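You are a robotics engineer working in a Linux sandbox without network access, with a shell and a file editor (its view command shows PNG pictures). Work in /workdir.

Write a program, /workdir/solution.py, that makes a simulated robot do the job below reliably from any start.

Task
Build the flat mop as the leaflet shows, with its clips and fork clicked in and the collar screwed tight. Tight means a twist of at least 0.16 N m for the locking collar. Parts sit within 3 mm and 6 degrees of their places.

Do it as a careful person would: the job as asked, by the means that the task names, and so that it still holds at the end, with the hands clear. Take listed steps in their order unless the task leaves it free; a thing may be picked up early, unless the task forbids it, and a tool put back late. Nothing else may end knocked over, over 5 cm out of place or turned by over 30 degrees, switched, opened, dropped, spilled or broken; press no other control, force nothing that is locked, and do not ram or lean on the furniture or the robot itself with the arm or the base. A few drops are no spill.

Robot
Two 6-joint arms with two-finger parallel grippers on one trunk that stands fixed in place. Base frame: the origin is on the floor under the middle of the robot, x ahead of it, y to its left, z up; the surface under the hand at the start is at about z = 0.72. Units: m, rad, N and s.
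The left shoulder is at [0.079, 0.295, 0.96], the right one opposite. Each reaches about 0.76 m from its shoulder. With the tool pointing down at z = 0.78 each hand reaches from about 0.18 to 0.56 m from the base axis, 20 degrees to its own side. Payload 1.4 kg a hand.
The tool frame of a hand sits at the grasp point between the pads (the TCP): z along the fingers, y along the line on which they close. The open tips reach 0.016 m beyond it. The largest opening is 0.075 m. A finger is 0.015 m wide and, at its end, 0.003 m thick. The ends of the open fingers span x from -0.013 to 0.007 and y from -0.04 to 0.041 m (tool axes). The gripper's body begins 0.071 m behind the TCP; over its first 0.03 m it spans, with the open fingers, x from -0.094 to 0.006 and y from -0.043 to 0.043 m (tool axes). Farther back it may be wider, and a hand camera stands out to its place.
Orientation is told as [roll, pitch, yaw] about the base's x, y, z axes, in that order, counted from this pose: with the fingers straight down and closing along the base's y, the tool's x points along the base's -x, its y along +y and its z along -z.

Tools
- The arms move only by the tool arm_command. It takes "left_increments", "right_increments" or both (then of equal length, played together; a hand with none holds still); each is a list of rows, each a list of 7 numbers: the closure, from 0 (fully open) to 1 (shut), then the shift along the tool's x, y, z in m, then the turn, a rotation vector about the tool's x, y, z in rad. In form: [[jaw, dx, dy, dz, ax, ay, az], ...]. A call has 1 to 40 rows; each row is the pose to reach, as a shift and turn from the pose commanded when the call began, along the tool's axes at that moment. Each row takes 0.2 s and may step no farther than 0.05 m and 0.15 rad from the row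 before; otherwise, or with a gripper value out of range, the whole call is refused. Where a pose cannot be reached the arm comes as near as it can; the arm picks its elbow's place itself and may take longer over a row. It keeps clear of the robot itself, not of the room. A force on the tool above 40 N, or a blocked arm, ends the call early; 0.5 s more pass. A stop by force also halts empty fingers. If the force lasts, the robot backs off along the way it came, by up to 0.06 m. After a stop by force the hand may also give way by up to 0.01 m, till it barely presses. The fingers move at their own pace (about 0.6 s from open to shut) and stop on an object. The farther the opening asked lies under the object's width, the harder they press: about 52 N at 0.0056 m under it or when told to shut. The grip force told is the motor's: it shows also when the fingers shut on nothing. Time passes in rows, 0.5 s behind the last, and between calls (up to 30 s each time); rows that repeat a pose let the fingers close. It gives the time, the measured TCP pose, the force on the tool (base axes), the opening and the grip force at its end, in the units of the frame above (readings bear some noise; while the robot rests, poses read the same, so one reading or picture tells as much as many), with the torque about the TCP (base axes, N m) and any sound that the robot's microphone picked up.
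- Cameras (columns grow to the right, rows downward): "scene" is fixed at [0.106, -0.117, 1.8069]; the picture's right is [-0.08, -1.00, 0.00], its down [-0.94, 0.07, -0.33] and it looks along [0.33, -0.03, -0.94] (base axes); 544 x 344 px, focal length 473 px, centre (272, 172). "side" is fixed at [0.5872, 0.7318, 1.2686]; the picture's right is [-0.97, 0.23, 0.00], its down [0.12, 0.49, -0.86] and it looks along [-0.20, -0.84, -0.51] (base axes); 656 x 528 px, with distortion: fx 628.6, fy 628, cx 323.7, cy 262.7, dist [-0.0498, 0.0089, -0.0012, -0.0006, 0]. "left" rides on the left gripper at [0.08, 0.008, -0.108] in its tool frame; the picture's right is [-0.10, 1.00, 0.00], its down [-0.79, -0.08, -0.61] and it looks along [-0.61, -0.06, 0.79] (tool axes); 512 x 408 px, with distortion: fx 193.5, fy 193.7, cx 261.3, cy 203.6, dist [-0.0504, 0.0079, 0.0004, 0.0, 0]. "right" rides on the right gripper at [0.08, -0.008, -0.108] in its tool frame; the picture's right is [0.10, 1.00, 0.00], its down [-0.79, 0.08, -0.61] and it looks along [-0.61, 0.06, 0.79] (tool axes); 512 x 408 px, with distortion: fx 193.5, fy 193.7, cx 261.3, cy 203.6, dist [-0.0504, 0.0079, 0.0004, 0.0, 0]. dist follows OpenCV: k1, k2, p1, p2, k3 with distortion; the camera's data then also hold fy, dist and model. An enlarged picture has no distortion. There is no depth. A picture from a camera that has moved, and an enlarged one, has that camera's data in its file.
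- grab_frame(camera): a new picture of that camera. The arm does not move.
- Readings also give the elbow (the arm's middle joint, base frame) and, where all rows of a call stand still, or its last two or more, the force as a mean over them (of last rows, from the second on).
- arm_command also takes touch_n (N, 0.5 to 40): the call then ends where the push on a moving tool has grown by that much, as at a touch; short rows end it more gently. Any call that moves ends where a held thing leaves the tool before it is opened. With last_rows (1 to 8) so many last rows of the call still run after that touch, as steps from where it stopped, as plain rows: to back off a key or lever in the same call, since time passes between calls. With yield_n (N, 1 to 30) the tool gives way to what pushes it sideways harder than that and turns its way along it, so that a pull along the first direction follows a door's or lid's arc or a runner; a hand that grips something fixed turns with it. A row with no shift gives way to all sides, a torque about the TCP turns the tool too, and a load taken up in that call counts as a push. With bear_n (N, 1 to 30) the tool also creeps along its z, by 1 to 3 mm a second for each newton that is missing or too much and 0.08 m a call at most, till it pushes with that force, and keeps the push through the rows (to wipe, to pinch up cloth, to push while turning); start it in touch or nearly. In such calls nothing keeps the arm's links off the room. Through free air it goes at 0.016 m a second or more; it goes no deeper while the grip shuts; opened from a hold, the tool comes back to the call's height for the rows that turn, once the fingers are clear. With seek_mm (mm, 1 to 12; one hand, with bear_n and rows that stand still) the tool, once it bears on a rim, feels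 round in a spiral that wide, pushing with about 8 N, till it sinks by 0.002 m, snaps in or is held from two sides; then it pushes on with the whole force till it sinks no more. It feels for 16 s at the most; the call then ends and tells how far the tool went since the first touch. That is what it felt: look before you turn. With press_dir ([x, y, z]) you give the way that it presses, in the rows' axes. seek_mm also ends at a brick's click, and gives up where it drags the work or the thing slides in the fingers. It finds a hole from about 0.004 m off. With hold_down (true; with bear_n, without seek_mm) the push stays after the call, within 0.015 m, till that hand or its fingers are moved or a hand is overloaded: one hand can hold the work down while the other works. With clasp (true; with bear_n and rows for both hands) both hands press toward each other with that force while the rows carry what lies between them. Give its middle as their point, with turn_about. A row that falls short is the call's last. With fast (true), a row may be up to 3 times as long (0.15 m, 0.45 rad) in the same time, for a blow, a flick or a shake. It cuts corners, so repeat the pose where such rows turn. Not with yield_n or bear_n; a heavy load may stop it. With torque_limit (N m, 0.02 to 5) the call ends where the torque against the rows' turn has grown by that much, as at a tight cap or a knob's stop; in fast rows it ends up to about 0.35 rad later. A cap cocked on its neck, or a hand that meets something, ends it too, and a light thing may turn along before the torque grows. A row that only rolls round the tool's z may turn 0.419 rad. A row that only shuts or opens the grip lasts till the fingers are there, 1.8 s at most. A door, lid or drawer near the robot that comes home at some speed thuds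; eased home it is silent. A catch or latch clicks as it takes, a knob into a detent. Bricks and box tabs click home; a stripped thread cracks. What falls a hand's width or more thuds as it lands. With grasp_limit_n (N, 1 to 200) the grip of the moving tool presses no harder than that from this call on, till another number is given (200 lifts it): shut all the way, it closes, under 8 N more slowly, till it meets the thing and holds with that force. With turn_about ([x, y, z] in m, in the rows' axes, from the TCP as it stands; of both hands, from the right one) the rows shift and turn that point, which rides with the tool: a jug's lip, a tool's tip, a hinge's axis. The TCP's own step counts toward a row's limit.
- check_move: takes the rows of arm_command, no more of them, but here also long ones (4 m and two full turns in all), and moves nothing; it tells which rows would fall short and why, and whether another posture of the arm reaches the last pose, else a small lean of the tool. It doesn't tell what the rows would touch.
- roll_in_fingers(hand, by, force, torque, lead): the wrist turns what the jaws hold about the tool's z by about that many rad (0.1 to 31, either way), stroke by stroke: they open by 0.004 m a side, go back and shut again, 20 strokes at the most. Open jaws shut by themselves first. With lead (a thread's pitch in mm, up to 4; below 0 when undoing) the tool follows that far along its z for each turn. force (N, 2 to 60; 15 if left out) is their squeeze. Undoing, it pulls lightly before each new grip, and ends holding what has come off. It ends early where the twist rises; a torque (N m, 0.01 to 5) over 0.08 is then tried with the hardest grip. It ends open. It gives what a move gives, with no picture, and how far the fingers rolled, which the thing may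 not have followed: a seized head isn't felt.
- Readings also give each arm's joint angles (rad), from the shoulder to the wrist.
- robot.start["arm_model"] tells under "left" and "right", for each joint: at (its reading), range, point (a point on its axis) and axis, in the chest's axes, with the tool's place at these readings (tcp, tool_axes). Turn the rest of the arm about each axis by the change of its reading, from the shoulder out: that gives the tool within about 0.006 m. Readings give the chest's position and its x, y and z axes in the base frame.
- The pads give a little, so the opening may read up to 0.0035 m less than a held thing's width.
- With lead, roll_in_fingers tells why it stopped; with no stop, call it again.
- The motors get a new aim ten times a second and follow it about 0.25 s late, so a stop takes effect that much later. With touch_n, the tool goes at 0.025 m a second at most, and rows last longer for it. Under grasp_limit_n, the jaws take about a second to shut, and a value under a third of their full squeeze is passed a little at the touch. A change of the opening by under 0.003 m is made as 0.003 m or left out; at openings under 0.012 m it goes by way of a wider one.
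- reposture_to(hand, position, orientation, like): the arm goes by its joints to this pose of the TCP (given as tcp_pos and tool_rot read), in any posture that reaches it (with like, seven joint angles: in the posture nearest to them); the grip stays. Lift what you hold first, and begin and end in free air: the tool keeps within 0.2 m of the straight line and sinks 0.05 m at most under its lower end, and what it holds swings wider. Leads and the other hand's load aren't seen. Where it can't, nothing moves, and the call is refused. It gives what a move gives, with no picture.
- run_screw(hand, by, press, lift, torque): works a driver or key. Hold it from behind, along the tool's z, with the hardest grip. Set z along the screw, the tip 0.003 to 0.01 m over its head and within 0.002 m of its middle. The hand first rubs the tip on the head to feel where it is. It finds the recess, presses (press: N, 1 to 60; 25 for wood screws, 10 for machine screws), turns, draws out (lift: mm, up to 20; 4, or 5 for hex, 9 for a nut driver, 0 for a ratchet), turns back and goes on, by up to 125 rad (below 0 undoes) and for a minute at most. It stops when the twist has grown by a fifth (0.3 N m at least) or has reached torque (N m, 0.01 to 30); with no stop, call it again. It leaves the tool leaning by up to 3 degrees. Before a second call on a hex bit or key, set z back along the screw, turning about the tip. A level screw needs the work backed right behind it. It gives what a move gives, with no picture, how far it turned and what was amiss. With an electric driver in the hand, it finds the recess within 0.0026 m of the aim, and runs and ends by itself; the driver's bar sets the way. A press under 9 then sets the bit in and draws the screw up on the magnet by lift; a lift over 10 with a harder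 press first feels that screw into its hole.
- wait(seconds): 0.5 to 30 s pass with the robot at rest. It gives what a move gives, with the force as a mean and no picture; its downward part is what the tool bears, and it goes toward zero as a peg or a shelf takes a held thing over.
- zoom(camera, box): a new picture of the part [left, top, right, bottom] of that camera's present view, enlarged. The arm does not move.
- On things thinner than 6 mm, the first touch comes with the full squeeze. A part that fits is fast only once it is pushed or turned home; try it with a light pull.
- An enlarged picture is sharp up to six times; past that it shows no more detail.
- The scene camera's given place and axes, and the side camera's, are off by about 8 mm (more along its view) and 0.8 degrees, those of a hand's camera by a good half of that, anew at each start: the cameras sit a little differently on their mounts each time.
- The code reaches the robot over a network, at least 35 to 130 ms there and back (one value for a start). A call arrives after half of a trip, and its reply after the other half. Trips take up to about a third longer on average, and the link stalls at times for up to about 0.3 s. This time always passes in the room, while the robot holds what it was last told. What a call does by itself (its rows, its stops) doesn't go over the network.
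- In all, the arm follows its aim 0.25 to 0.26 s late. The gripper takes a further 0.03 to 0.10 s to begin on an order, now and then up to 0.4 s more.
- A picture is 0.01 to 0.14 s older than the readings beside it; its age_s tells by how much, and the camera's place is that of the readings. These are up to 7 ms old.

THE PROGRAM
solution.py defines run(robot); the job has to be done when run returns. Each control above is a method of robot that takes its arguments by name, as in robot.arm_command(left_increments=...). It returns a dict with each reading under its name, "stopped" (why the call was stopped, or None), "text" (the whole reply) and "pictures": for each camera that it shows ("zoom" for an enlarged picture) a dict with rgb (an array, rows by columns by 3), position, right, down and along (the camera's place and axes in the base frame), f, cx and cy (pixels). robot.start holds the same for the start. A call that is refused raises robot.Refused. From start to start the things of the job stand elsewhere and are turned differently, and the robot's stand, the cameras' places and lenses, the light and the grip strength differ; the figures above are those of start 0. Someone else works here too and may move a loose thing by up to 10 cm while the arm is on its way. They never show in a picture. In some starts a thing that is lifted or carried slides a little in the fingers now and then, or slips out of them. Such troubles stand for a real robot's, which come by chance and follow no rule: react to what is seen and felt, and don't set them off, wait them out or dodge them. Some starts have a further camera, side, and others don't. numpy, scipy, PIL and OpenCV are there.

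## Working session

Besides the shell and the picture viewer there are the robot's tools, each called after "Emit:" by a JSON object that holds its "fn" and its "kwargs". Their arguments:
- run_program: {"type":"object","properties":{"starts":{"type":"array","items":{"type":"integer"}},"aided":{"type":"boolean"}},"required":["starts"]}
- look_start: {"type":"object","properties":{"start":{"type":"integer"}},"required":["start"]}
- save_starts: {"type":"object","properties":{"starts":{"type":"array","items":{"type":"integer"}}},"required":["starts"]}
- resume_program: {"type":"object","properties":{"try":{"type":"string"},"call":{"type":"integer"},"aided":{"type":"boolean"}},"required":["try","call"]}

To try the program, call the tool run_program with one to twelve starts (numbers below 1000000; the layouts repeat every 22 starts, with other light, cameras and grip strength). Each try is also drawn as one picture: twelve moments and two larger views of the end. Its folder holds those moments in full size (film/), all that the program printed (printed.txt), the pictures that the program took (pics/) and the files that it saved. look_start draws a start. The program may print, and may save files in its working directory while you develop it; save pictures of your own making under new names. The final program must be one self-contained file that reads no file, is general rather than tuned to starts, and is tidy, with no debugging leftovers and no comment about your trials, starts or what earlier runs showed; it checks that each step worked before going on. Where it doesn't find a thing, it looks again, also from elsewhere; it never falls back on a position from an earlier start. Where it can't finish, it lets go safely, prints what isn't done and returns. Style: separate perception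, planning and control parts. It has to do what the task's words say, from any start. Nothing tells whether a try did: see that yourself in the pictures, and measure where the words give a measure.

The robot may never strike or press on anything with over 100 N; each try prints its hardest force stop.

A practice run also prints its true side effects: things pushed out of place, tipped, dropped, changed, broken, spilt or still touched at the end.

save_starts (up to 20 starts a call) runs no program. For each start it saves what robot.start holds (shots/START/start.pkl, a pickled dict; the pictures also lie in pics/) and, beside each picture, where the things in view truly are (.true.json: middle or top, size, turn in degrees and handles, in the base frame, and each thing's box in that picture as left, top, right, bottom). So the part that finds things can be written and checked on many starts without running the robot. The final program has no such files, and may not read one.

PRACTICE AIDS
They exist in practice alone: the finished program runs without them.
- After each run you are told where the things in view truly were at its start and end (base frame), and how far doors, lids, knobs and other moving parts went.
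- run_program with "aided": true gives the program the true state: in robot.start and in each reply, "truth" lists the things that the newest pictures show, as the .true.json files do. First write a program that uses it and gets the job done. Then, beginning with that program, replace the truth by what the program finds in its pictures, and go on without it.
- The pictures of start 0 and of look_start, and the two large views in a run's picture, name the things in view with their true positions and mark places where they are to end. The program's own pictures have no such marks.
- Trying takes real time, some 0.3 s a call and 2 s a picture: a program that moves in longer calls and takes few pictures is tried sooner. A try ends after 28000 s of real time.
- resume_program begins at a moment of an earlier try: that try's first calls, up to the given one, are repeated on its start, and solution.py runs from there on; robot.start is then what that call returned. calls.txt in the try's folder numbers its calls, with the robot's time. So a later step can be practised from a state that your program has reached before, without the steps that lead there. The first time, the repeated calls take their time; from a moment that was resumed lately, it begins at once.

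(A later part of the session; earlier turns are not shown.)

```bash
cd /workdir; cat src/e_calibration.py src/e_search.py src/e_vision.py
```

```text
# =============================================================================
# Perception: where the hands truly are
# =============================================================================

def fit_fingertips(view, width):
    """Where the open fingers are in a view whose camera is given in the tool's frame."""
    shape, (right, down, along) = fingertips_shape(width), view.camera[:3, :3].T
    offsets = np.vstack([disc(15 * MM, 1.5 * MM, right, down) + depth * along for depth in mm(*range(-18, 19, 3))])
    fits = [fit_edges(shape, T, [view], belief(6 * MM, 0.4 * DEG), 2.5 * MM, expected=np.eye(4))
            for T in match(shape, [np.eye(4)], offsets, view, 2 * MM)]
    return max(fits, key=lambda fit: fit.support)


class Calibration:
    """A Kalman filter on the arms' errors, fed with the plate as seen from the hands.

    For each arm it holds six joint offsets, the shift and lean of its base and the error of its flange;
    the last three entries are the plate's x, y and heading.
    """
    ARM_SPREAD = np.r_[0.009, 0.009, 0.009, 0.04, 0.025, 0.045, mm(6, 3, 3), 0.008, 0.008, mm(1.5, 1, 1.5), [0.005] * 3]
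    SIGHT_SPREAD = np.r_[[0.9 * MM] * 3, [0.0035] * 3]

    def __init__(self):
        self.state = np.zeros(2 * len(self.ARM_SPREAD) + 3)
        self.spread = np.diag(np.r_[self.ARM_SPREAD, self.ARM_SPREAD, 1, 1, 1] ** 2)

    def errors(self, hand, state=None):
        return (self.state if state is None else state)[:-3].reshape(2, -1)[HANDS.index(hand)]

    def ends(self, hand, state=None):
        """The errors of an arm's base and of its flange, as poses."""
        errors = self.errors(hand, state)
        return shift(errors[6:9]) @ turn(np.r_[errors[9:11], 0], ARM_BASE[hand]), nudge(np.eye(4), errors[11:])

    def tool(self, hand, reading, state=None):
        """The tool's true pose at a reading."""
        base, flange = self.ends(hand, state)
        return base @ forward(hand, inverse(hand, reading)[0] + self.errors(hand, state)[:6]) @ flange

    def posture(self, hand, tools):
        """The joint readings at which the tool truly has these poses (..., 4, 4), and the spare reach."""
        base, flange = self.ends(hand)
        q, spare = inverse(hand, inv(base) @ tools @ inv(flange))
        return q - self.errors(hand)[:6], spare

    def plate(self, state=None):
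        x, y, yaw = (self.state if state is None else state)[-3:]
        return pose(rot(Z * yaw), (x, y, TABLE_Z + PLATE_TOP))

    def loosen_plate(self, spread, T=None):
        """Lets the plate have moved by about that far, to the pose T if one is given."""
        self.spread[-3:, -3:] += np.diag([spread, spread, spread / 0.1]) ** 2
        if T is not None:
            self.state[-3:] = T[0, 3], T[1, 3], heading(T[:3, 0])

    def update(self, hand, reading, fit):
        """Takes in a fit of the plate that was made with the present state."""
        in_tool = inv(self.tool(hand, reading)) @ fit.pose
        noise = np.linalg.inv(fit.information + belief(0.05, 0.3)) * 4 + np.diag(self.SIGHT_SPREAD**2)

        def miss(state):
            return gap(self.plate(state), self.tool(hand, reading, state) @ in_tool)

        state = self.state
        for _ in range(2):
            now = miss(state)
            slope = np.array([miss(state + 1e-5 * e) - now for e in np.eye(len(state))]).T / 1e-5
            gain = self.spread @ slope.T @ np.linalg.inv(slope @ self.spread @ slope.T + noise)
            state = self.state - gain @ (now + slope @ (self.state - state))
        self.state, self.spread = state, self.spread - gain @ slope @ self.spread
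# =============================================================================
# Perception: searching the table
# =============================================================================

SURE, GOOD, LIKELY, FAINT = 0.65, 0.45, 0.4, 0.25
CELL = 3 * MM
GRID = np.stack(np.meshgrid(np.arange(0.17, 0.88, CELL), np.arange(-0.9, 0.6, CELL), indexing="ij"), axis=-1)
BLOBS = {LEAFLET: (0.04, 0.035), STAND: (0.035, 0.025), CLIP: (0.014, 0.01),
         FORK: (0.018, 0.015), SOCKET: (0.04, 0.013), PIN: (0.008, 0.008), TUBE: (0.011, 0.009),
         COLLAR: (0.015, 0.014)}


@dataclass(eq=False)
class Thing:
    """A thing with its pose, how well the pictures bore that out, and the shift that frees it of where it is."""
    kind: Kind
    pose: np.ndarray
    score: float = 1.0
    out: np.ndarray = field(default_factory=lambda: 0.03 * Z)

    @property
    def middle(self):
        return apply(self.pose, self.kind.middle)

    @property
    def hull(self):
        return self.kind.hull.moved(self.pose)

    @property
    def solids(self):
        return [solid.moved(self.pose) for solid in self.kind.shape.solids]


def from_above(view, image, height):
    """An image of the view laid out on the table's grid at a height, and the cells that the view shows."""
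    points = np.dstack([GRID, np.full(GRID.shape[:2], TABLE_Z + height)])
    uv = view.project(points)
    shown = view.shows(uv) & ((points - view.eye) @ view.camera[:3, 2] > 0.03)
    return sample(image, uv) * shown, shown


def blobs(kind, view, known, most):
    """Places where the view shows a patch of the part's colour and about its size, each after its clearness."""
    found, blockers = [], view.blockers + [solid for thing in known for solid in thing.solids]
    height, size = BLOBS[kind]
    for floor in (0, STAND_HEIGHT):
        like, shown = from_above(view, view.likeness[kind.colour], floor + height)
        inner, outer, seen = (cv2.GaussianBlur(image, (0, 0), share * size / CELL)
                              for image, share in ((like, 0.5), (like, 1.6), (shown.astype(np.float32), 1.6)))
        response = (inner - outer / np.maximum(seen, 0.3)) * shown
        peaks = (response > 0.12) & (response == cv2.dilate(response, np.ones((2 * int(1.5 * size / CELL) + 1,) * 2)))
        places = np.c_[GRID[peaks], np.full(peaks.sum(), TABLE_Z + floor + height)]
        free = ~hidden(blockers, view.eye, places, 6 * MM) & (np.abs(floor_at(known, places) - floor) < STAND_HEIGHT / 2)
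        found += zip(response[peaks][free], places[free])
    return sorted(found, key=lambda blob: -blob[0])[:most]


def teal_patches(view):
    """The middles of the largest patches of the plate's colour."""
    like = cv2.GaussianBlur(from_above(view, view.likeness[TEAL], PLATE_TOP)[0], (0, 0), 2)
    outlines = cv2.findContours((like > 0.4).astype(np.uint8), cv2.RETR_EXTERNAL, cv2.CHAIN_APPROX_SIMPLE)[0]
    middles = [cv2.minAreaRect(outline)[0] for outline in sorted(outlines, key=cv2.contourArea, reverse=True)[:3]]
    return [np.r_[GRID[int(row), int(column)], TABLE_Z + PLATE_TOP] for column, row in middles]


def floor_at(things, places):
    """The height over the table of what a part lies on at places (..., 3)."""
    floor = np.zeros(np.shape(places)[:-1])
    for hull in (thing.hull for thing in things if thing.kind in (PLATE, STAND)):
        over = hull.distance(places * (1, 1, 0) + (hull.high[2] - MM) * Z) < 0
        floor = np.maximum(floor, over * (hull.high[2] - TABLE_Z))
    return floor


def grounded(kind, T, view, floor):
    """The pose moved along the line of sight till the thing lies on a floor that far over the table."""
    ray = apply(T, kind.middle) - view.eye
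    drop = TABLE_Z + floor - apply(T, kind.hull.corners)[:, 2].min()
    return shift(ray * drop / min(ray[2], -0.3 * np.linalg.norm(ray))) @ T


def search(kind, views, known, most, rests=1, doubt=3.0, found=(), mistaken=()):
    """The things of a kind that the views show apart from the known ones, with those found before; clearest first.

    A find counts less where one has proved mistaken before.
    """
    found, blockers = list(found), [solid for thing in known for solid in thing.solids]
    places = [(*blob, view) for view in views for blob in blobs(kind, view, known, most + 2)]
    for _, place, view in sorted(places, key=lambda item: -item[0])[:3 * most + 6]:
        sure = [thing for thing in found if thing.score > SURE]
        if len(sure) >= most:
            break
        if any(np.linalg.norm((thing.middle - place)[:2]) < 0.035 for thing in sure):
            continue
        radius = 0.01 + 0.45 * BLOBS[kind][1] + kind.radius / 4
        floor = floor_at(known, place)
        poses = [shift(floor * Z) @ T for T in rest_poses(kind, place, rests)]
        fit = find_near(kind, poses, view, radius, doubt, blockers)
        new = Thing(kind, grounded(kind, fit.pose, view, floor), fit.score * standing_out(kind, fit.pose, view))
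        new.score *= 0.6 ** sum(old.kind is kind and np.linalg.norm(old.middle - new.middle) < 0.02 for old in mistaken)
        same = [thing for thing in found if np.linalg.norm((thing.middle - new.middle)[:2]) < max(0.027, kind.radius)]
        if all(new.score > thing.score for thing in same):
            found = [thing for thing in found if thing not in same] + [new]
    return sorted(found, key=lambda thing: -thing.score)


def find_leaflet(views, plate):
    """The leaflet, which leans behind the parts and faces the robot; or None."""
    found = []
    for view in views:
        for _, place in blobs(LEAFLET, view, [], 7):
            if np.linalg.norm(place - plate[:3, 3]) > 0.15:
                fit = find_near(LEAFLET, [T for T in rest_poses(LEAFLET, place) if T[0, 0] > 0.8], view, 0.09, 10)
                found.append(Thing(LEAFLET, grounded(LEAFLET, fit.pose, view, 0), fit.score))
    return max((thing for thing in found if thing.score > LIKELY), key=lambda thing: thing.score, default=None)


def find_tube(views, stand, known, may_lie):
    """The tube: in its stand, unless it may have been dropped and is seen lying."""
    lying = search(TUBE, views, known, 1) if may_lie else []
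    upright = Thing(TUBE, stand.pose @ shift(STAND_FLOOR * Z), SURE, (STAND_HEIGHT + 0.01) * Z)
    return [max(lying + [upright], key=lambda thing: thing.score)]


def standing_out(kind, T, view):
    """How much of the shape's outline has another colour beside it."""
    edges = visible_edges(kind.shape, T, view)
    ours = edges.outline & (edges.colour == kind.colour)
    if not ours.any():
        return 0.0
    beside = edges.points + 2 * (edges.outside - edges.points)
    return 1 - 0.6 * view.like(edges.colour[ours], view.project(apply(T, beside[ours]))).mean()


def bare_table(views):
    """The cells in which some view shows nothing but the table."""
    bare = np.zeros(GRID.shape[:2], bool)
    for view in views:
        red, blue, light = view.tints
        plain = (np.abs(blue - red) < 0.11) & (np.abs(red) < 0.07) & (light > -1.2)
        bare |= from_above(view, plain.astype(np.float32), 0)[0] > 0.5
    return cv2.medianBlur(bare.astype(np.uint8), 5) > 0


def right_edge(bare):
    """The y at which the table ends on the right, where a wall may stand."""
    share = bare[(GRID[:, 0, 0] > 0.25) & (GRID[:, 0, 0] < 0.58)].mean(axis=0)
    solid = np.convolve(share > 0.45, np.ones(15), "full")[14:] == 15
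    return GRID[0, solid.argmax(), 1]


def hole_darkness(T, view):
    """How much darker the view is in the socket's cross hole than around it; middling if it shows none."""
    eye = apply(inv(T), view.eye)
    centre = np.array([np.sign(eye[0]) * 11.8 * MM, 0, SOCKET_HOLE])
    if abs(unit(eye - centre)[0]) < 0.3:
        return 0.15
    inside, around = (np.median(sample(view.tints[2], view.project(apply(T, centre + ring(r, 0, 12) @ ALONG_X.T))))
                      for r in mm(1.3, 5.5))
    return float(around - inside)
# =============================================================================
# Perception: the cameras and what is known of the table
# =============================================================================

def camera_pose(picture):
    axes = np.c_[picture["right"], picture["down"], picture["along"]]
    return pose(Rotation.from_matrix(axes).as_matrix(), picture["position"])


def around(point, radius):
    return point + radius * np.vstack([np.eye(3), -np.eye(3)])


def table_patch(xs, ys):
    return np.array(list(itertools.product(xs, ys, (TABLE_Z, TABLE_Z + 0.05))))


class Cameras:
    """Takes enlarged pictures of chosen places and gives each one its camera's true pose."""

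    def __init__(self, link, arms):
        self.link, self.arms = link, arms
        self.lenses = {name: link.readings["pictures"][name] for name in ("scene", *HANDS)}
        self.mounts = {name: camera_pose(lens) for name, lens in self.lenses.items()}
        for hand, arm in arms.items():
            self.mounts[hand] = inv(arm.reading) @ self.mounts[hand]
        self.chromas = {name: (0.0, 0.0) for name in self.lenses}

    def pose(self, name):
        return self.arms[name].tool @ self.mounts[name] if name in HANDS else self.mounts[name]

    def frame(self, name, points):
        """The part of the camera's plain picture that holds these points."""
        lens = self.lenses[name]
        size = np.array(lens["rgb"].shape[1::-1])
        if points is None:
            return [0, 0, *map(int, size)]
        local = apply(inv(self.pose(name)), points)
        rays = np.clip(local[:, :2] / np.maximum(local[:, 2:], 0.01), -1.6, 1.6)
        k1, k2 = lens.get("dist", (0, 0))[:2]
        squares = (rays**2).sum(axis=1, keepdims=True)
        uv = np.clip((lens["cx"], lens["cy"]) + lens["f"] * rays * (1 + k1 * squares + k2 * squares**2), 0, size)
        half = size / 2 * np.clip((np.ptp(uv, axis=0) / size).max(), 1 / 6, 1)
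        middle = np.clip((uv.min(axis=0) + uv.max(axis=0)) / 2, half, size - half)
        return [int(v) for v in np.r_[middle - half, middle + half]]

    def look(self, name, points=None):
        reply = self.link.call("zoom", camera=name, box=self.frame(name, points))
        picture, blockers = reply["pictures"]["zoom"], []
        for hand, arm in self.arms.items():
            if hand == name or name not in HANDS:
                solids = finger_solids(arm.width) + (HAND_BODY[:1] if hand == name else HAND_BODY)
                blockers += [solid.moved(arm.tool) for solid in solids]
        return View(picture["rgb"], self.pose(name), picture["f"], (picture["cx"] - 0.5, picture["cy"] - 0.5),
                    self.chromas[name], blockers)

    def balance(self, name):
        """Learns the table's colour in this camera's pictures; gives its whole view."""
        view = self.look(name)
        uv = view.project(disc(0.2, 0.01) + (0.45, -0.1, TABLE_Z))
        self.chromas[name] = view.table_chroma = np.median(chroma(sample(view.image, uv[view.shows(uv)])), axis=1)
        return view

    def fit_mount(self, hand):
        """Corrects a hand camera's place by the open fingers that it shows; tells whether they were clear."""
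        arm = self.arms[hand]
        view = self.look(hand, apply(arm.tool, mm((20, 57, 10), (-20, -57, 10))))
        view.camera, view.blockers = self.mounts[hand], []
        fit = fit_fingertips(view, arm.width)
        if fit.support > 0.8:
            self.mounts[hand] = inv(fit.pose) @ self.mounts[hand]
        return fit.support > 0.8

    def tiles(self, name):
        """Views that together cover the table."""
        return [self.look(name, table_patch(xs, (y - 0.23, y + 0.23)))
                for y in (-0.45, -0.08, 0.29) for xs in ((0.2, 0.52), (0.46, 0.8))]


class World:
    """Where the plate, the parts and the things around them are."""

    def __init__(self, calibration):
        self.calibration = calibration
        self.built, self.loose = [], []
        self.stand = self.leaflet = self.bare = None
        self.wall = -0.55

    @property
    def plate(self):
        return self.calibration.plate()

    def built_things(self):
        return [Thing(PLATE, self.plate)] + [Thing(kind, self.plate @ seat) for kind, seat in self.built]

    def fixtures(self):
        return self.built_things() + [thing for thing in (self.stand, self.leaflet) if thing]

    def assembly(self):
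        """The shape of the plate with the parts on it; those that may lie loosely only block the view."""
        return sum(((kind.shape if kind in (CLIP, FORK, SOCKET) else kind.shape.faceless(3 * MM)).moved(seat)
                    for kind, seat in self.built), PLATE.shape)

    def free_seats(self, step):
        return [seat for seat in step.seats if not any(seat is taken for _, taken in self.built)]

    def obstacles(self, without=None):
        solids = [box((-1, -2, 0), (2, self.wall + 0.01, 2)), box((-1, 0.58, 0), (2, 2, 1.05))]
        solids += [solid for thing in self.built_things() for solid in thing.solids]
        solids += [thing.hull.grown(5 * MM) for thing in self.loose if thing is not without]
        return solids + [thing.hull.grown(margin) for thing, margin in ((self.stand, 2 * MM), (self.leaflet, 0.015)) if thing]

    def blockers(self, without=None):
        return [solid for thing in self.fixtures() + self.loose if thing is not without for solid in thing.solids]


@dataclass
class Load:
    """A part in a hand, with its poses: where it lay, and in the tool's frame as last seen and as gripped or slid to."""
    hand: str
    kind: Kind
    width: float
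    lay: np.ndarray
    pose: np.ndarray
    gripped: np.ndarray
    troubles: int = 0

    @property
    def cloud(self):
        return apply(self.pose, self.kind.cloud)

    @property
    def grasp(self):
        return Grasp(inv(self.pose), self.width)


def find_plate(cameras, wide):
    """The plate's pose as the scene camera sees it."""
    fits = []
    for place in teal_patches(wide):
        view = cameras.look("scene", around(place, 0.19))
        fits.append(find_near(PLATE, rest_poses(PLATE, place), view, 0.06, 10))
        if fits[-1].score > SURE:
            break
    best = max(fits, key=lambda fit: fit.score, default=None)
    if best is None or best.score < LIKELY:
        raise Trouble("the plate is not in sight")
    return best.pose


def fit_plate(cameras, world, hand, radius=0.0, close_ups=(), load=None):
    """Fits the plate in a hand's view; with a radius, it is first searched for that far around its last place."""
    arm, T = cameras.arms[hand], world.plate
    views = [cameras.look(hand, np.vstack([around(corner, 0.01 + radius) for corner in world.built_things()[0].hull.corners])),
             *close_ups]
    things = world.loose + [world.stand] + [load and Thing(load.kind, arm.tool @ load.pose)]
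    blockers = [solid for thing in things if thing for solid in thing.solids]
    shape, starts = world.assembly(), [T]
    if radius:
        turned, grain = [T @ turn(Z * a * radius) for a in (-4, -2, 0, 2, 4)], max(3 * MM, radius / 6)
        starts += match(shape, turned, disc(radius, grain), views[0], grain, blockers, keep=2)
    if radius > 0.02:
        starts.append(find_near(PLATE, turned[1:4], views[0], radius, 10, blockers).pose)
    fit = max((fit_edges(shape, T, views, belief(0.01, 0.05), 4 * MM, blockers) for T in starts), key=lambda fit: fit.score)
    if fit.score < 0.45:
        raise Trouble("the plate is not where it was")
    return fit


def sight_plate(cameras, world, hand, *hints):
    """Fits the plate in a hand's view, which corrects both its place and the arm's errors; gives its pose.

    What this view tells little about is taken from the earlier ones.
    """
    arm, fit = cameras.arms[hand], fit_plate(cameras, world, hand, *hints)
    in_tool = inv(arm.tool) @ fit.pose
    world.calibration.update(hand, arm.reading, fit)
    seen, known = arm.tool @ in_tool, belief(1.2 * MM, 0.3 * DEG)
    step = np.linalg.solve(fit.information / 4 + known, known @ gap(seen, world.plate))
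    note("   fused", step[:3] * 1000, step[3:] / DEG, "of", gap(seen, world.plate)[:3] * 1000)
    return nudge(seen, step)


def sight_load(view, tool, load, blockers=()):
    """The load as a view shows it in the fingers, where it may have slid or, if nothing else fits, swung far."""
    pads, held = tool @ shift(PADS), shift(-PADS) @ load.gripped
    shape = load.kind.shape.moved(held)
    prior = belief(mm(1.5, 0.5, 1.5), 0.5 * DEG, tool[:3, :3])
    fit = kept = fit_edges(shape, tool @ load.pose @ inv(held), [view], prior, 2.5 * MM, blockers, pads)
    prior = belief(mm(3, 0.5, 3), np.array([0.7, 2, 0.7]) * DEG, tool[:3, :3])
    for swings in ((0,), range(-42, 43, 6)):
        swung = [pads @ turn(Y * a * DEG) for a in swings]
        starts = match(shape, swung, disc(0.014, 2 * MM, tool[:3, 0], tool[:3, 2]), view, 2 * MM, blockers)
        slid = max((fit_edges(shape, T, [view], prior, 3 * MM, blockers) for T in starts),
                   key=lambda fit: fit.score, default=kept)
        note("   slid?", kept.score, slid.score, gap(pads, slid.pose)[:3] @ tool[:3, :3] * 1000, gap(pads, slid.pose)[3:] @ tool[:3, 1] / DEG)
        if slid.score > fit.score + 0.18 and slid.support * slid.count > fit.support * fit.count:
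            fit = slid
        if fit.score > 0.45:
            break
    if fit.score < 0.25:
        raise Trouble(f"the {load.kind.name} is not seen in the fingers")
    seen = inv(tool) @ fit.pose @ held
    return replace(load, pose=seen, gripped=load.gripped if fit is kept else seen)


def sight_thing(cameras, world, hand, thing, radius):
    """The fit of a loose thing within the radius of its last place, in a hand's view."""
    kind, blockers = thing.kind, world.blockers(thing)
    view = cameras.look(hand, np.vstack([around(corner, radius + 0.005) for corner in thing.hull.corners]))
    lean = 2 * DEG if kind is TUBE else 0.6 * DEG
    prior = belief((0.02, 0.02, 2.5 * MM), (lean, lean, 0.3))
    turns = (0,) if not kind.period and thing.pose[2, 2] > 0.9 else (-10, 0, 10)
    poses = [turn(Z * a * DEG, thing.middle) @ thing.pose for a in turns]
    fits = [fit_edges(kind.shape, T, [view], prior, 3 * MM, blockers)
            for T in match(kind.shape, poses, disc(radius, 2 * MM), view, 2 * MM, blockers, keep=2)]
    if kind is not TUBE and all(fit.score < 0.7 for fit in fits):
        fits.append(find_near(kind, rest_poses(kind, thing.middle, 1), view, radius, 2, blockers))
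    fit = max(fits, key=lambda fit: fit.score, default=None)
    if fit is None or fit.score < LIKELY:
        raise Trouble(f"the {kind.name} is not where it was")
    if kind is SOCKET and abs(fit.pose[2, 2]) > 0.9:
        across = fit_edges(kind.shape, fit.pose @ turn(Z * np.pi / 2), [view], prior, 2 * MM, blockers)
        fit = max((fit, across), key=lambda fit: hole_darkness(fit.pose, view))
    return fit


def sight_tube(view, foot, blockers):
    """The pose of the tube, which leans by its play over the pose of its foot."""
    fits = []
    for T in match(TUBE.shape, [foot], disc(0.02, 1.5 * MM), view, 1.5 * MM, blockers):
        T = pose(align(Z, apply(T, TUBE_LENGTH * Z) - foot[:3, 3]) @ foot[:3, :3], foot[:3, 3])
        fits.append(fit_edges(TUBE.shape, T, [view], belief(1.5 * MM, 4 * DEG), 2 * MM, blockers, foot))
    fit = max(fits, key=lambda fit: fit.score, default=None)
    if fit is None or fit.score < LIKELY or angle(fit.pose[:3, 2], Z) > 5 * DEG:
        raise Trouble("the tube is not seen in the socket")
    return fit.pose


def sight_knob(view, place):
    """Where the end of the tube's knob is, near a place under the collar; or None."""
    shape, prior = knob_shape(), belief(mm(5, 5, 1), 0.2 * DEG)
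    starts = match(shape, [shift(place)], disc(7 * MM, 1 * MM), view, 1 * MM)
    fit = max((fit_edges(shape, T, [view], prior, 1.5 * MM) for T in starts), key=lambda fit: fit.support, default=None)
    return fit.pose[:3, 3] if fit and fit.support > 0.7 else None


def sight_seated(view, step, seat, blockers):
    """The fit of a part in its seat or anywhere on the last of its way there."""
    kind, way = step.kind, seat[:3, :3] @ step.way
    rolled = [seat @ turn(X * a * DEG) for a in (range(-40, 41, 10) if kind is PIN else [0])]
    starts = match(kind.shape, rolled, np.outer(np.arange(-min(step.depth, 0.04), 2 * MM, 1.5 * MM), way), view, 1.5 * MM, blockers)
    shifts, turns = ((3, 0.8, 0.8), (10, 2, 2)) if kind is PIN else ((2, 2, 2), (2, 2, 2))
    prior = belief(mm(*shifts), np.array(turns) * DEG, seat[:3, :3])
    fit = fit_edges(kind.shape, seat, [view], prior, 2.5 * MM, blockers)
    for T in starts:
        other = fit_edges(kind.shape, T, [view], prior, 2.5 * MM, blockers)
        fit = other if other.score > fit.score + 0.05 else fit
    return fit
```

```bash
cd /workdir; sed -n 118,309p src/c_models.py
```

```text
        solids.append(mm_box((-12.6, 12.6), (side * 13.8, side * 16.6), (14.3, 19.5)))
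        outer = cross_hole(DARK, 3.7, 21.6, 32.8)
        holes += [outer.moved(turn(Z * np.pi * (side < 0))), outer.moved(turn(Z * np.pi * (side < 0)) @ shift(mm(-34.1, 0, 0)))]
    return sum(holes, body(DARK, solids))


def socket_shape():
    shape = body(GREY, [mm_box((-11.8, 11.8), (-11, 11), (0, 33.4)), mm_drum((16, 33.4), (16, 60.3)),
                        mm_drum((14.15, 60.3), (14.15, 78))], 0.5 * MM)
    shape += rim(GREY, ring(11.5 * MM, 0), shift(Z * SOCKET_HEIGHT))
    return shape + cross_hole(GREY, 3.2, 11.8, 18.2) + cross_hole(GREY, 3.2, -11.8, 18.2)


def pin_shape():
    shaft = mm_drum((2.45, 0), (2.45, 43.6), (0.8, 46), frame=pose(ALONG_X), count=16)
    return body(RED, [mm_box((-23.8, 0), (-7.9, 7.9), (-7.9, 7.9))], 1.5 * MM, 2 * MM) + body(RED, [shaft], 0, 2 * MM)


def tube_shape():
    return (body(METAL, [mm_drum((11, 0), (11, 190))], 0.3 * MM, 4 * MM)
            + body(DARK, [mm_drum((8, 190), (8, 210), (6.2, 212))], 0.3 * MM))


def knob_shape():
    """The end of the knob on the tube, which is all that shows of it through the collar."""
    shape = body(DARK, [mm_drum((8, -22), (8, -2), (6.2, 0))], 0.1 * MM, 1.5 * MM)
    return replace(shape, edges=shape.edges[shape.edges[:, 2] > -3 * MM], skin=shape.skin[shape.skin[:, 2] > -3 * MM])


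def collar_shape():
    shape = body(RED, [mm_drum((19.6, 0), (19.6, 20.4)), mm_drum((18.1, 20.4), (18.1, 27))], 1 * MM)
    return (shape + rim(RED, ring(12.3 * MM, 0), shift(Z * COLLAR_HEIGHT))
            + rim(RED, ring(14.7 * MM, 0), turn(X * np.pi)))


def stand_shape():
    return body(WOOD, [mm_box((-35, 35), (-35, 35), (0, 50))], 0.3 * MM, 4 * MM)


def leaflet_shape():
    """The leaning sheet with its large picture of the plate, which lies over the origin."""
    def sheet(colour, sides, ends, lift):
        return body(colour, [Solid(mm(*[(0.516 * s - 24 - lift + d, y, 0.855 * s) for s in ends for y in sides
                                        for d in (0, 0.5)]))], 0, 8 * MM)

    prop = Solid(mm(*[(x, y, z) for x, z in ((-23, 0), (137, 265), (170, 0)) for y in (-108, 312)]))
    paper, picture = sheet(CLOTH, (-108, 312), (0, 310), 0), sheet(TEAL, (-86, 86), (14, 80), 1)
    return picture + Shape([prop], [CLOTH], paper.edges, paper.skin[::12])


FINGER_TIP = mm((5.8, 16, 2.8), (-5.3, 16, 1.7), (-21.5, -3, 3.8), (5.7, -3, 6.3))
FINGER_MIDDLE = mm((5.7, -3, 6.3), (-21.5, -3, 3.8), (-43, -30, 15), (6, -30, 17))
FINGER_ROOT = mm((6, -30, 17), (-43, -30, 15), (-94, -55, 22), (-94, -66, 22), (7, -66, 22), (7, -55, 22))
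FINGERS = [[Solid([(x, side * y, z) for x, z, thickness in profile for y in (0, thickness)])
            for profile in (FINGER_TIP, FINGER_MIDDLE, FINGER_ROOT)] for side in (-1, 1)]
FINGER_REACH, WIDEST = mm(16, 75)
PADS, CAMERA = mm((0, 0, 11), (80, 0, -108))
HAND_BODY = [mm_box((-94, 6), (-43, 43), (-87, -58)), mm_box((-94, -70), (-20, 20), (-110, -87)),
             mm_drum((30, -190), (30, -87), frame=shift(mm(-44, 0, 0)), count=12),
             mm_box((-14, 78), (-12, 12), (-130, -114)),
             mm_box((-16, 16), (-23, 23), (-14, 14)).moved(pose(rot(-Y * 37 * DEG), mm(91, 0, -121)))]
FINGER_CLOUDS = [np.vstack([solid.cloud(9 * MM) for solid in finger]) for finger in FINGERS]
BODY_CLOUD = np.vstack([solid.cloud(14 * MM) for solid in HAND_BODY])


def finger_solids(width):
    return [solid.moved(shift(Y * side * width / 2)) for side, finger in zip((-1, 1), FINGERS) for solid in finger]


def hand_cloud(width):
    return np.vstack([BODY_CLOUD, FINGER_CLOUDS[0] - Y * width / 2, FINGER_CLOUDS[1] + Y * width / 2])


def fingertips_shape(width):
    shape = body(DARK, finger_solids(width)[::3], 0, 1.2 * MM)
    shape.edges = shape.edges[shape.edges[:, 2] > FINGER_TIP[:, 1].min() + 0.5 * MM]
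    return shape


def resting(shape, R):
    """The pose in which the shape, turned by R, lies on the table over the origin."""
    corners = shape.corners @ R.T
    middle = (corners.min(axis=0) + corners.max(axis=0)) / 2
    return pose(R, (-middle[0], -middle[1], TABLE_Z - corners[:, 2].min()))


@dataclass
class Grasp:
    """The tool's pose in a part's frame, the part's width between the pads, and how much less it is liked."""
    tool: np.ndarray
    width: float
    cost: float = 0.0


def pinches(point, axis, width, cost=0.0, short=0.0):
    """Grasps of a point of a part along a closing axis, from every side; the pads may stop short of it (all in mm)."""
    R = align(Y, axis) @ spins(Y, np.arange(0, 360, 3.75) * DEG)
    return [Grasp(T, width * MM, cost) for T in transforms(R, mm(*point) - R @ (PADS + short * MM * Z))]


def pin_grasps():
    """Grasps of the pin's head; those in which it hides the shaft from the hand's camera are liked less."""
    grasps = [grasp for sign in (1, -1)
              for grasp in pinches((-14, 0, 2), sign * Y, 16) + pinches((-12, 0, 0), sign * X, 24, 4, 9)]
    return [replace(grasp, cost=grasp.cost + 2 * (angle(PIN_LENGTH * X - apply(grasp.tool, CAMERA), X) < 22 * DEG))
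            for grasp in grasps]


@dataclass(eq=False)
class Kind:
    """A kind of part: its shape, how it can lie on the table and how it can be held.

    Its first rest is the usual one. It looks the same after a turn by the period about its z (0: any turn).
    """
    name: str
    shape: Shape
    colour: int
    period: float
    rests: list
    grasps: list = field(default_factory=list)
    centred: bool = True

    def __post_init__(self):
        self.rests = [resting(self.shape, rot(vector)) if self.centred else shift(TABLE_Z * Z) for vector in self.rests]
        corners = self.shape.corners
        self.middle = (corners.min(axis=0) + corners.max(axis=0)) / 2
        self.radius = np.linalg.norm(corners - self.middle, axis=1).max()
        self.hull = Solid(corners)
        self.cloud = np.vstack([solid.cloud(10 * MM) for solid in self.shape.solids])
        self.twins = transforms(spins(Z, np.arange(0, 6.28, self.period or 15 * DEG)), 0 * Z)
        self.grasps = [grasp for grasp in self.grasps if min(
            solid.distance(apply(grasp.tool, BODY_CLOUD)).min() for solid in self.shape.solids) > 8 * MM]

    def twin_near(self, T, other):
        """The pose that looks like T and is turned least from the other."""
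        R = T[:3, :3].T @ other[:3, :3]
        spin = np.arctan2(R[1, 0] - R[0, 1], R[0, 0] + R[1, 1])
        return T @ turn(Z * (spin - wrap(spin, self.period) if self.period else spin))


UPRIGHT, ON_SIDE, ON_END, UPSIDE_DOWN = 0 * X, X * np.pi / 2, Y * np.pi / 2, X * np.pi
PLATE = Kind("plate", plate_shape(), TEAL, np.pi, [UPRIGHT])
LEAFLET = Kind("leaflet", leaflet_shape(), TEAL, 2 * np.pi, [UPRIGHT], centred=False)
STAND = Kind("stand", stand_shape(), WOOD, np.pi / 2, [UPRIGHT])
CLIP = Kind("clip", clip_shape(), YELLOW, 0, [UPRIGHT, UPSIDE_DOWN, ON_SIDE, X * 52.7 * DEG],
            pinches((0, 0, 17.5), Y, 28) + pinches((0, 0, 19), Y, 28, 0.3) + pinches((0, 0, 10.5), Y, 28, 1.5))
FORK = Kind("fork", fork_shape(), DARK, np.pi, [ON_SIDE, UPRIGHT, ON_END],
            pinches((0, 0, 27), X, 43) + pinches((17, 0, 22), Z, 44, 2) + pinches((17, 0, 22), -Z, 44, 2))
SOCKET = Kind("socket", socket_shape(), GREY, np.pi, [UPRIGHT, UPSIDE_DOWN, ON_SIDE, ON_END],
              [grasp for a in range(0, 180, 30) for grasp in pinches((0, 0, 47), rot(Z * a * DEG) @ X, 32)])
PIN = Kind("pin", pin_shape(), RED, 2 * np.pi, [UPRIGHT], pin_grasps())
TUBE = Kind("tube", tube_shape(), METAL, 0, [ON_SIDE],
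            pinches((0, 0, 100), Y, 22) + pinches((0, 0, 135), Y, 22, 0.3) + pinches((0, 0, 170), Y, 22, 0.6))
COLLAR = Kind("collar", collar_shape(), RED, 0, [UPRIGHT, UPSIDE_DOWN, ON_SIDE], pinches((0, 0, 11), Y, 39))


def thumbs(point, way, yaws, width=0):
    """Poses of the tool whose fingertips, that far apart, push a point of a part along a way (mm and degrees)."""
    R = (spins(Z, np.array(yaws) * DEG)[:, None] @ TOOL_DOWN @ spins(Y, np.arange(-50, 51, 5) * DEG)).reshape(-1, 3, 3)
    tips = mm(*itertools.product((-5.5, 5.5), (-3, 3), (0,)), *itertools.product((-12, 5.5), (-4, 4), (-8,)))
    places = mm(*point) - np.outer((way @ R @ tips.T).max(axis=1), way) - R @ (FINGER_REACH * Z)
    return [Grasp(T, width * MM) for T in transforms(R, places)]


@dataclass
class Step:
    """A step of the leaflet: the part's seats in the plate's frame, the way in (in its own axes) and how deep.

    The part counts as in if it is seen no more than the slack short of its seat. One that may need a last push
    also has the ways to give it one.
    """
    kind: Kind
    seats: list
    way: np.ndarray
    depth: float
    slack: float
    presses: list = ()


FORK_SEAT = shift(-RECESS_DEPTH * Z)
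SOCKET_SEAT = FORK_SEAT @ shift(FORK_BASE * Z)
TUBE_SEAT = SOCKET_SEAT @ shift((SOCKET_HEIGHT - SOCKET_BORE) * Z)
COLLAR_SEAT = SOCKET_SEAT @ shift((SOCKET_HEIGHT - SOCKET_THREAD) * Z)
PIN_SEATS = [turn(Z * a) @ FORK_SEAT @ shift((-FORK_HALF, 0, HINGE_HEIGHT)) for a in (0, np.pi)]
CLIP_SEATS = [shift(hole - CLIP_STEM * Z) for hole in CLIP_HOLES]
STEPS = [*[Step(CLIP, CLIP_SEATS, -Z, CLIP_STEM, 2 * MM, thumbs((0, 0, 19), -Z, [0]))] * 4,
         Step(FORK, [FORK_SEAT], -Z, RECESS_DEPTH, 1.5 * MM, thumbs((0, 0, 43.8), -Z, [90], 31)),
         Step(SOCKET, [SOCKET_SEAT], -Z, FORK_HEIGHT - FORK_BASE, 3.3 * MM),
         Step(PIN, PIN_SEATS, X, PIN_LENGTH, 2.8 * MM, thumbs((-23.8, 0, -3), X, range(0, 360, 15))),
         Step(TUBE, [TUBE_SEAT], -Z, SOCKET_BORE, 8 * MM),
         Step(COLLAR, [COLLAR_SEAT], -Z, TUBE_SEAT[2, 3] + TUBE_LENGTH - COLLAR_SEAT[2, 3], 25 * MM)]
STEP_OF = {step.kind: step for step in STEPS}
```

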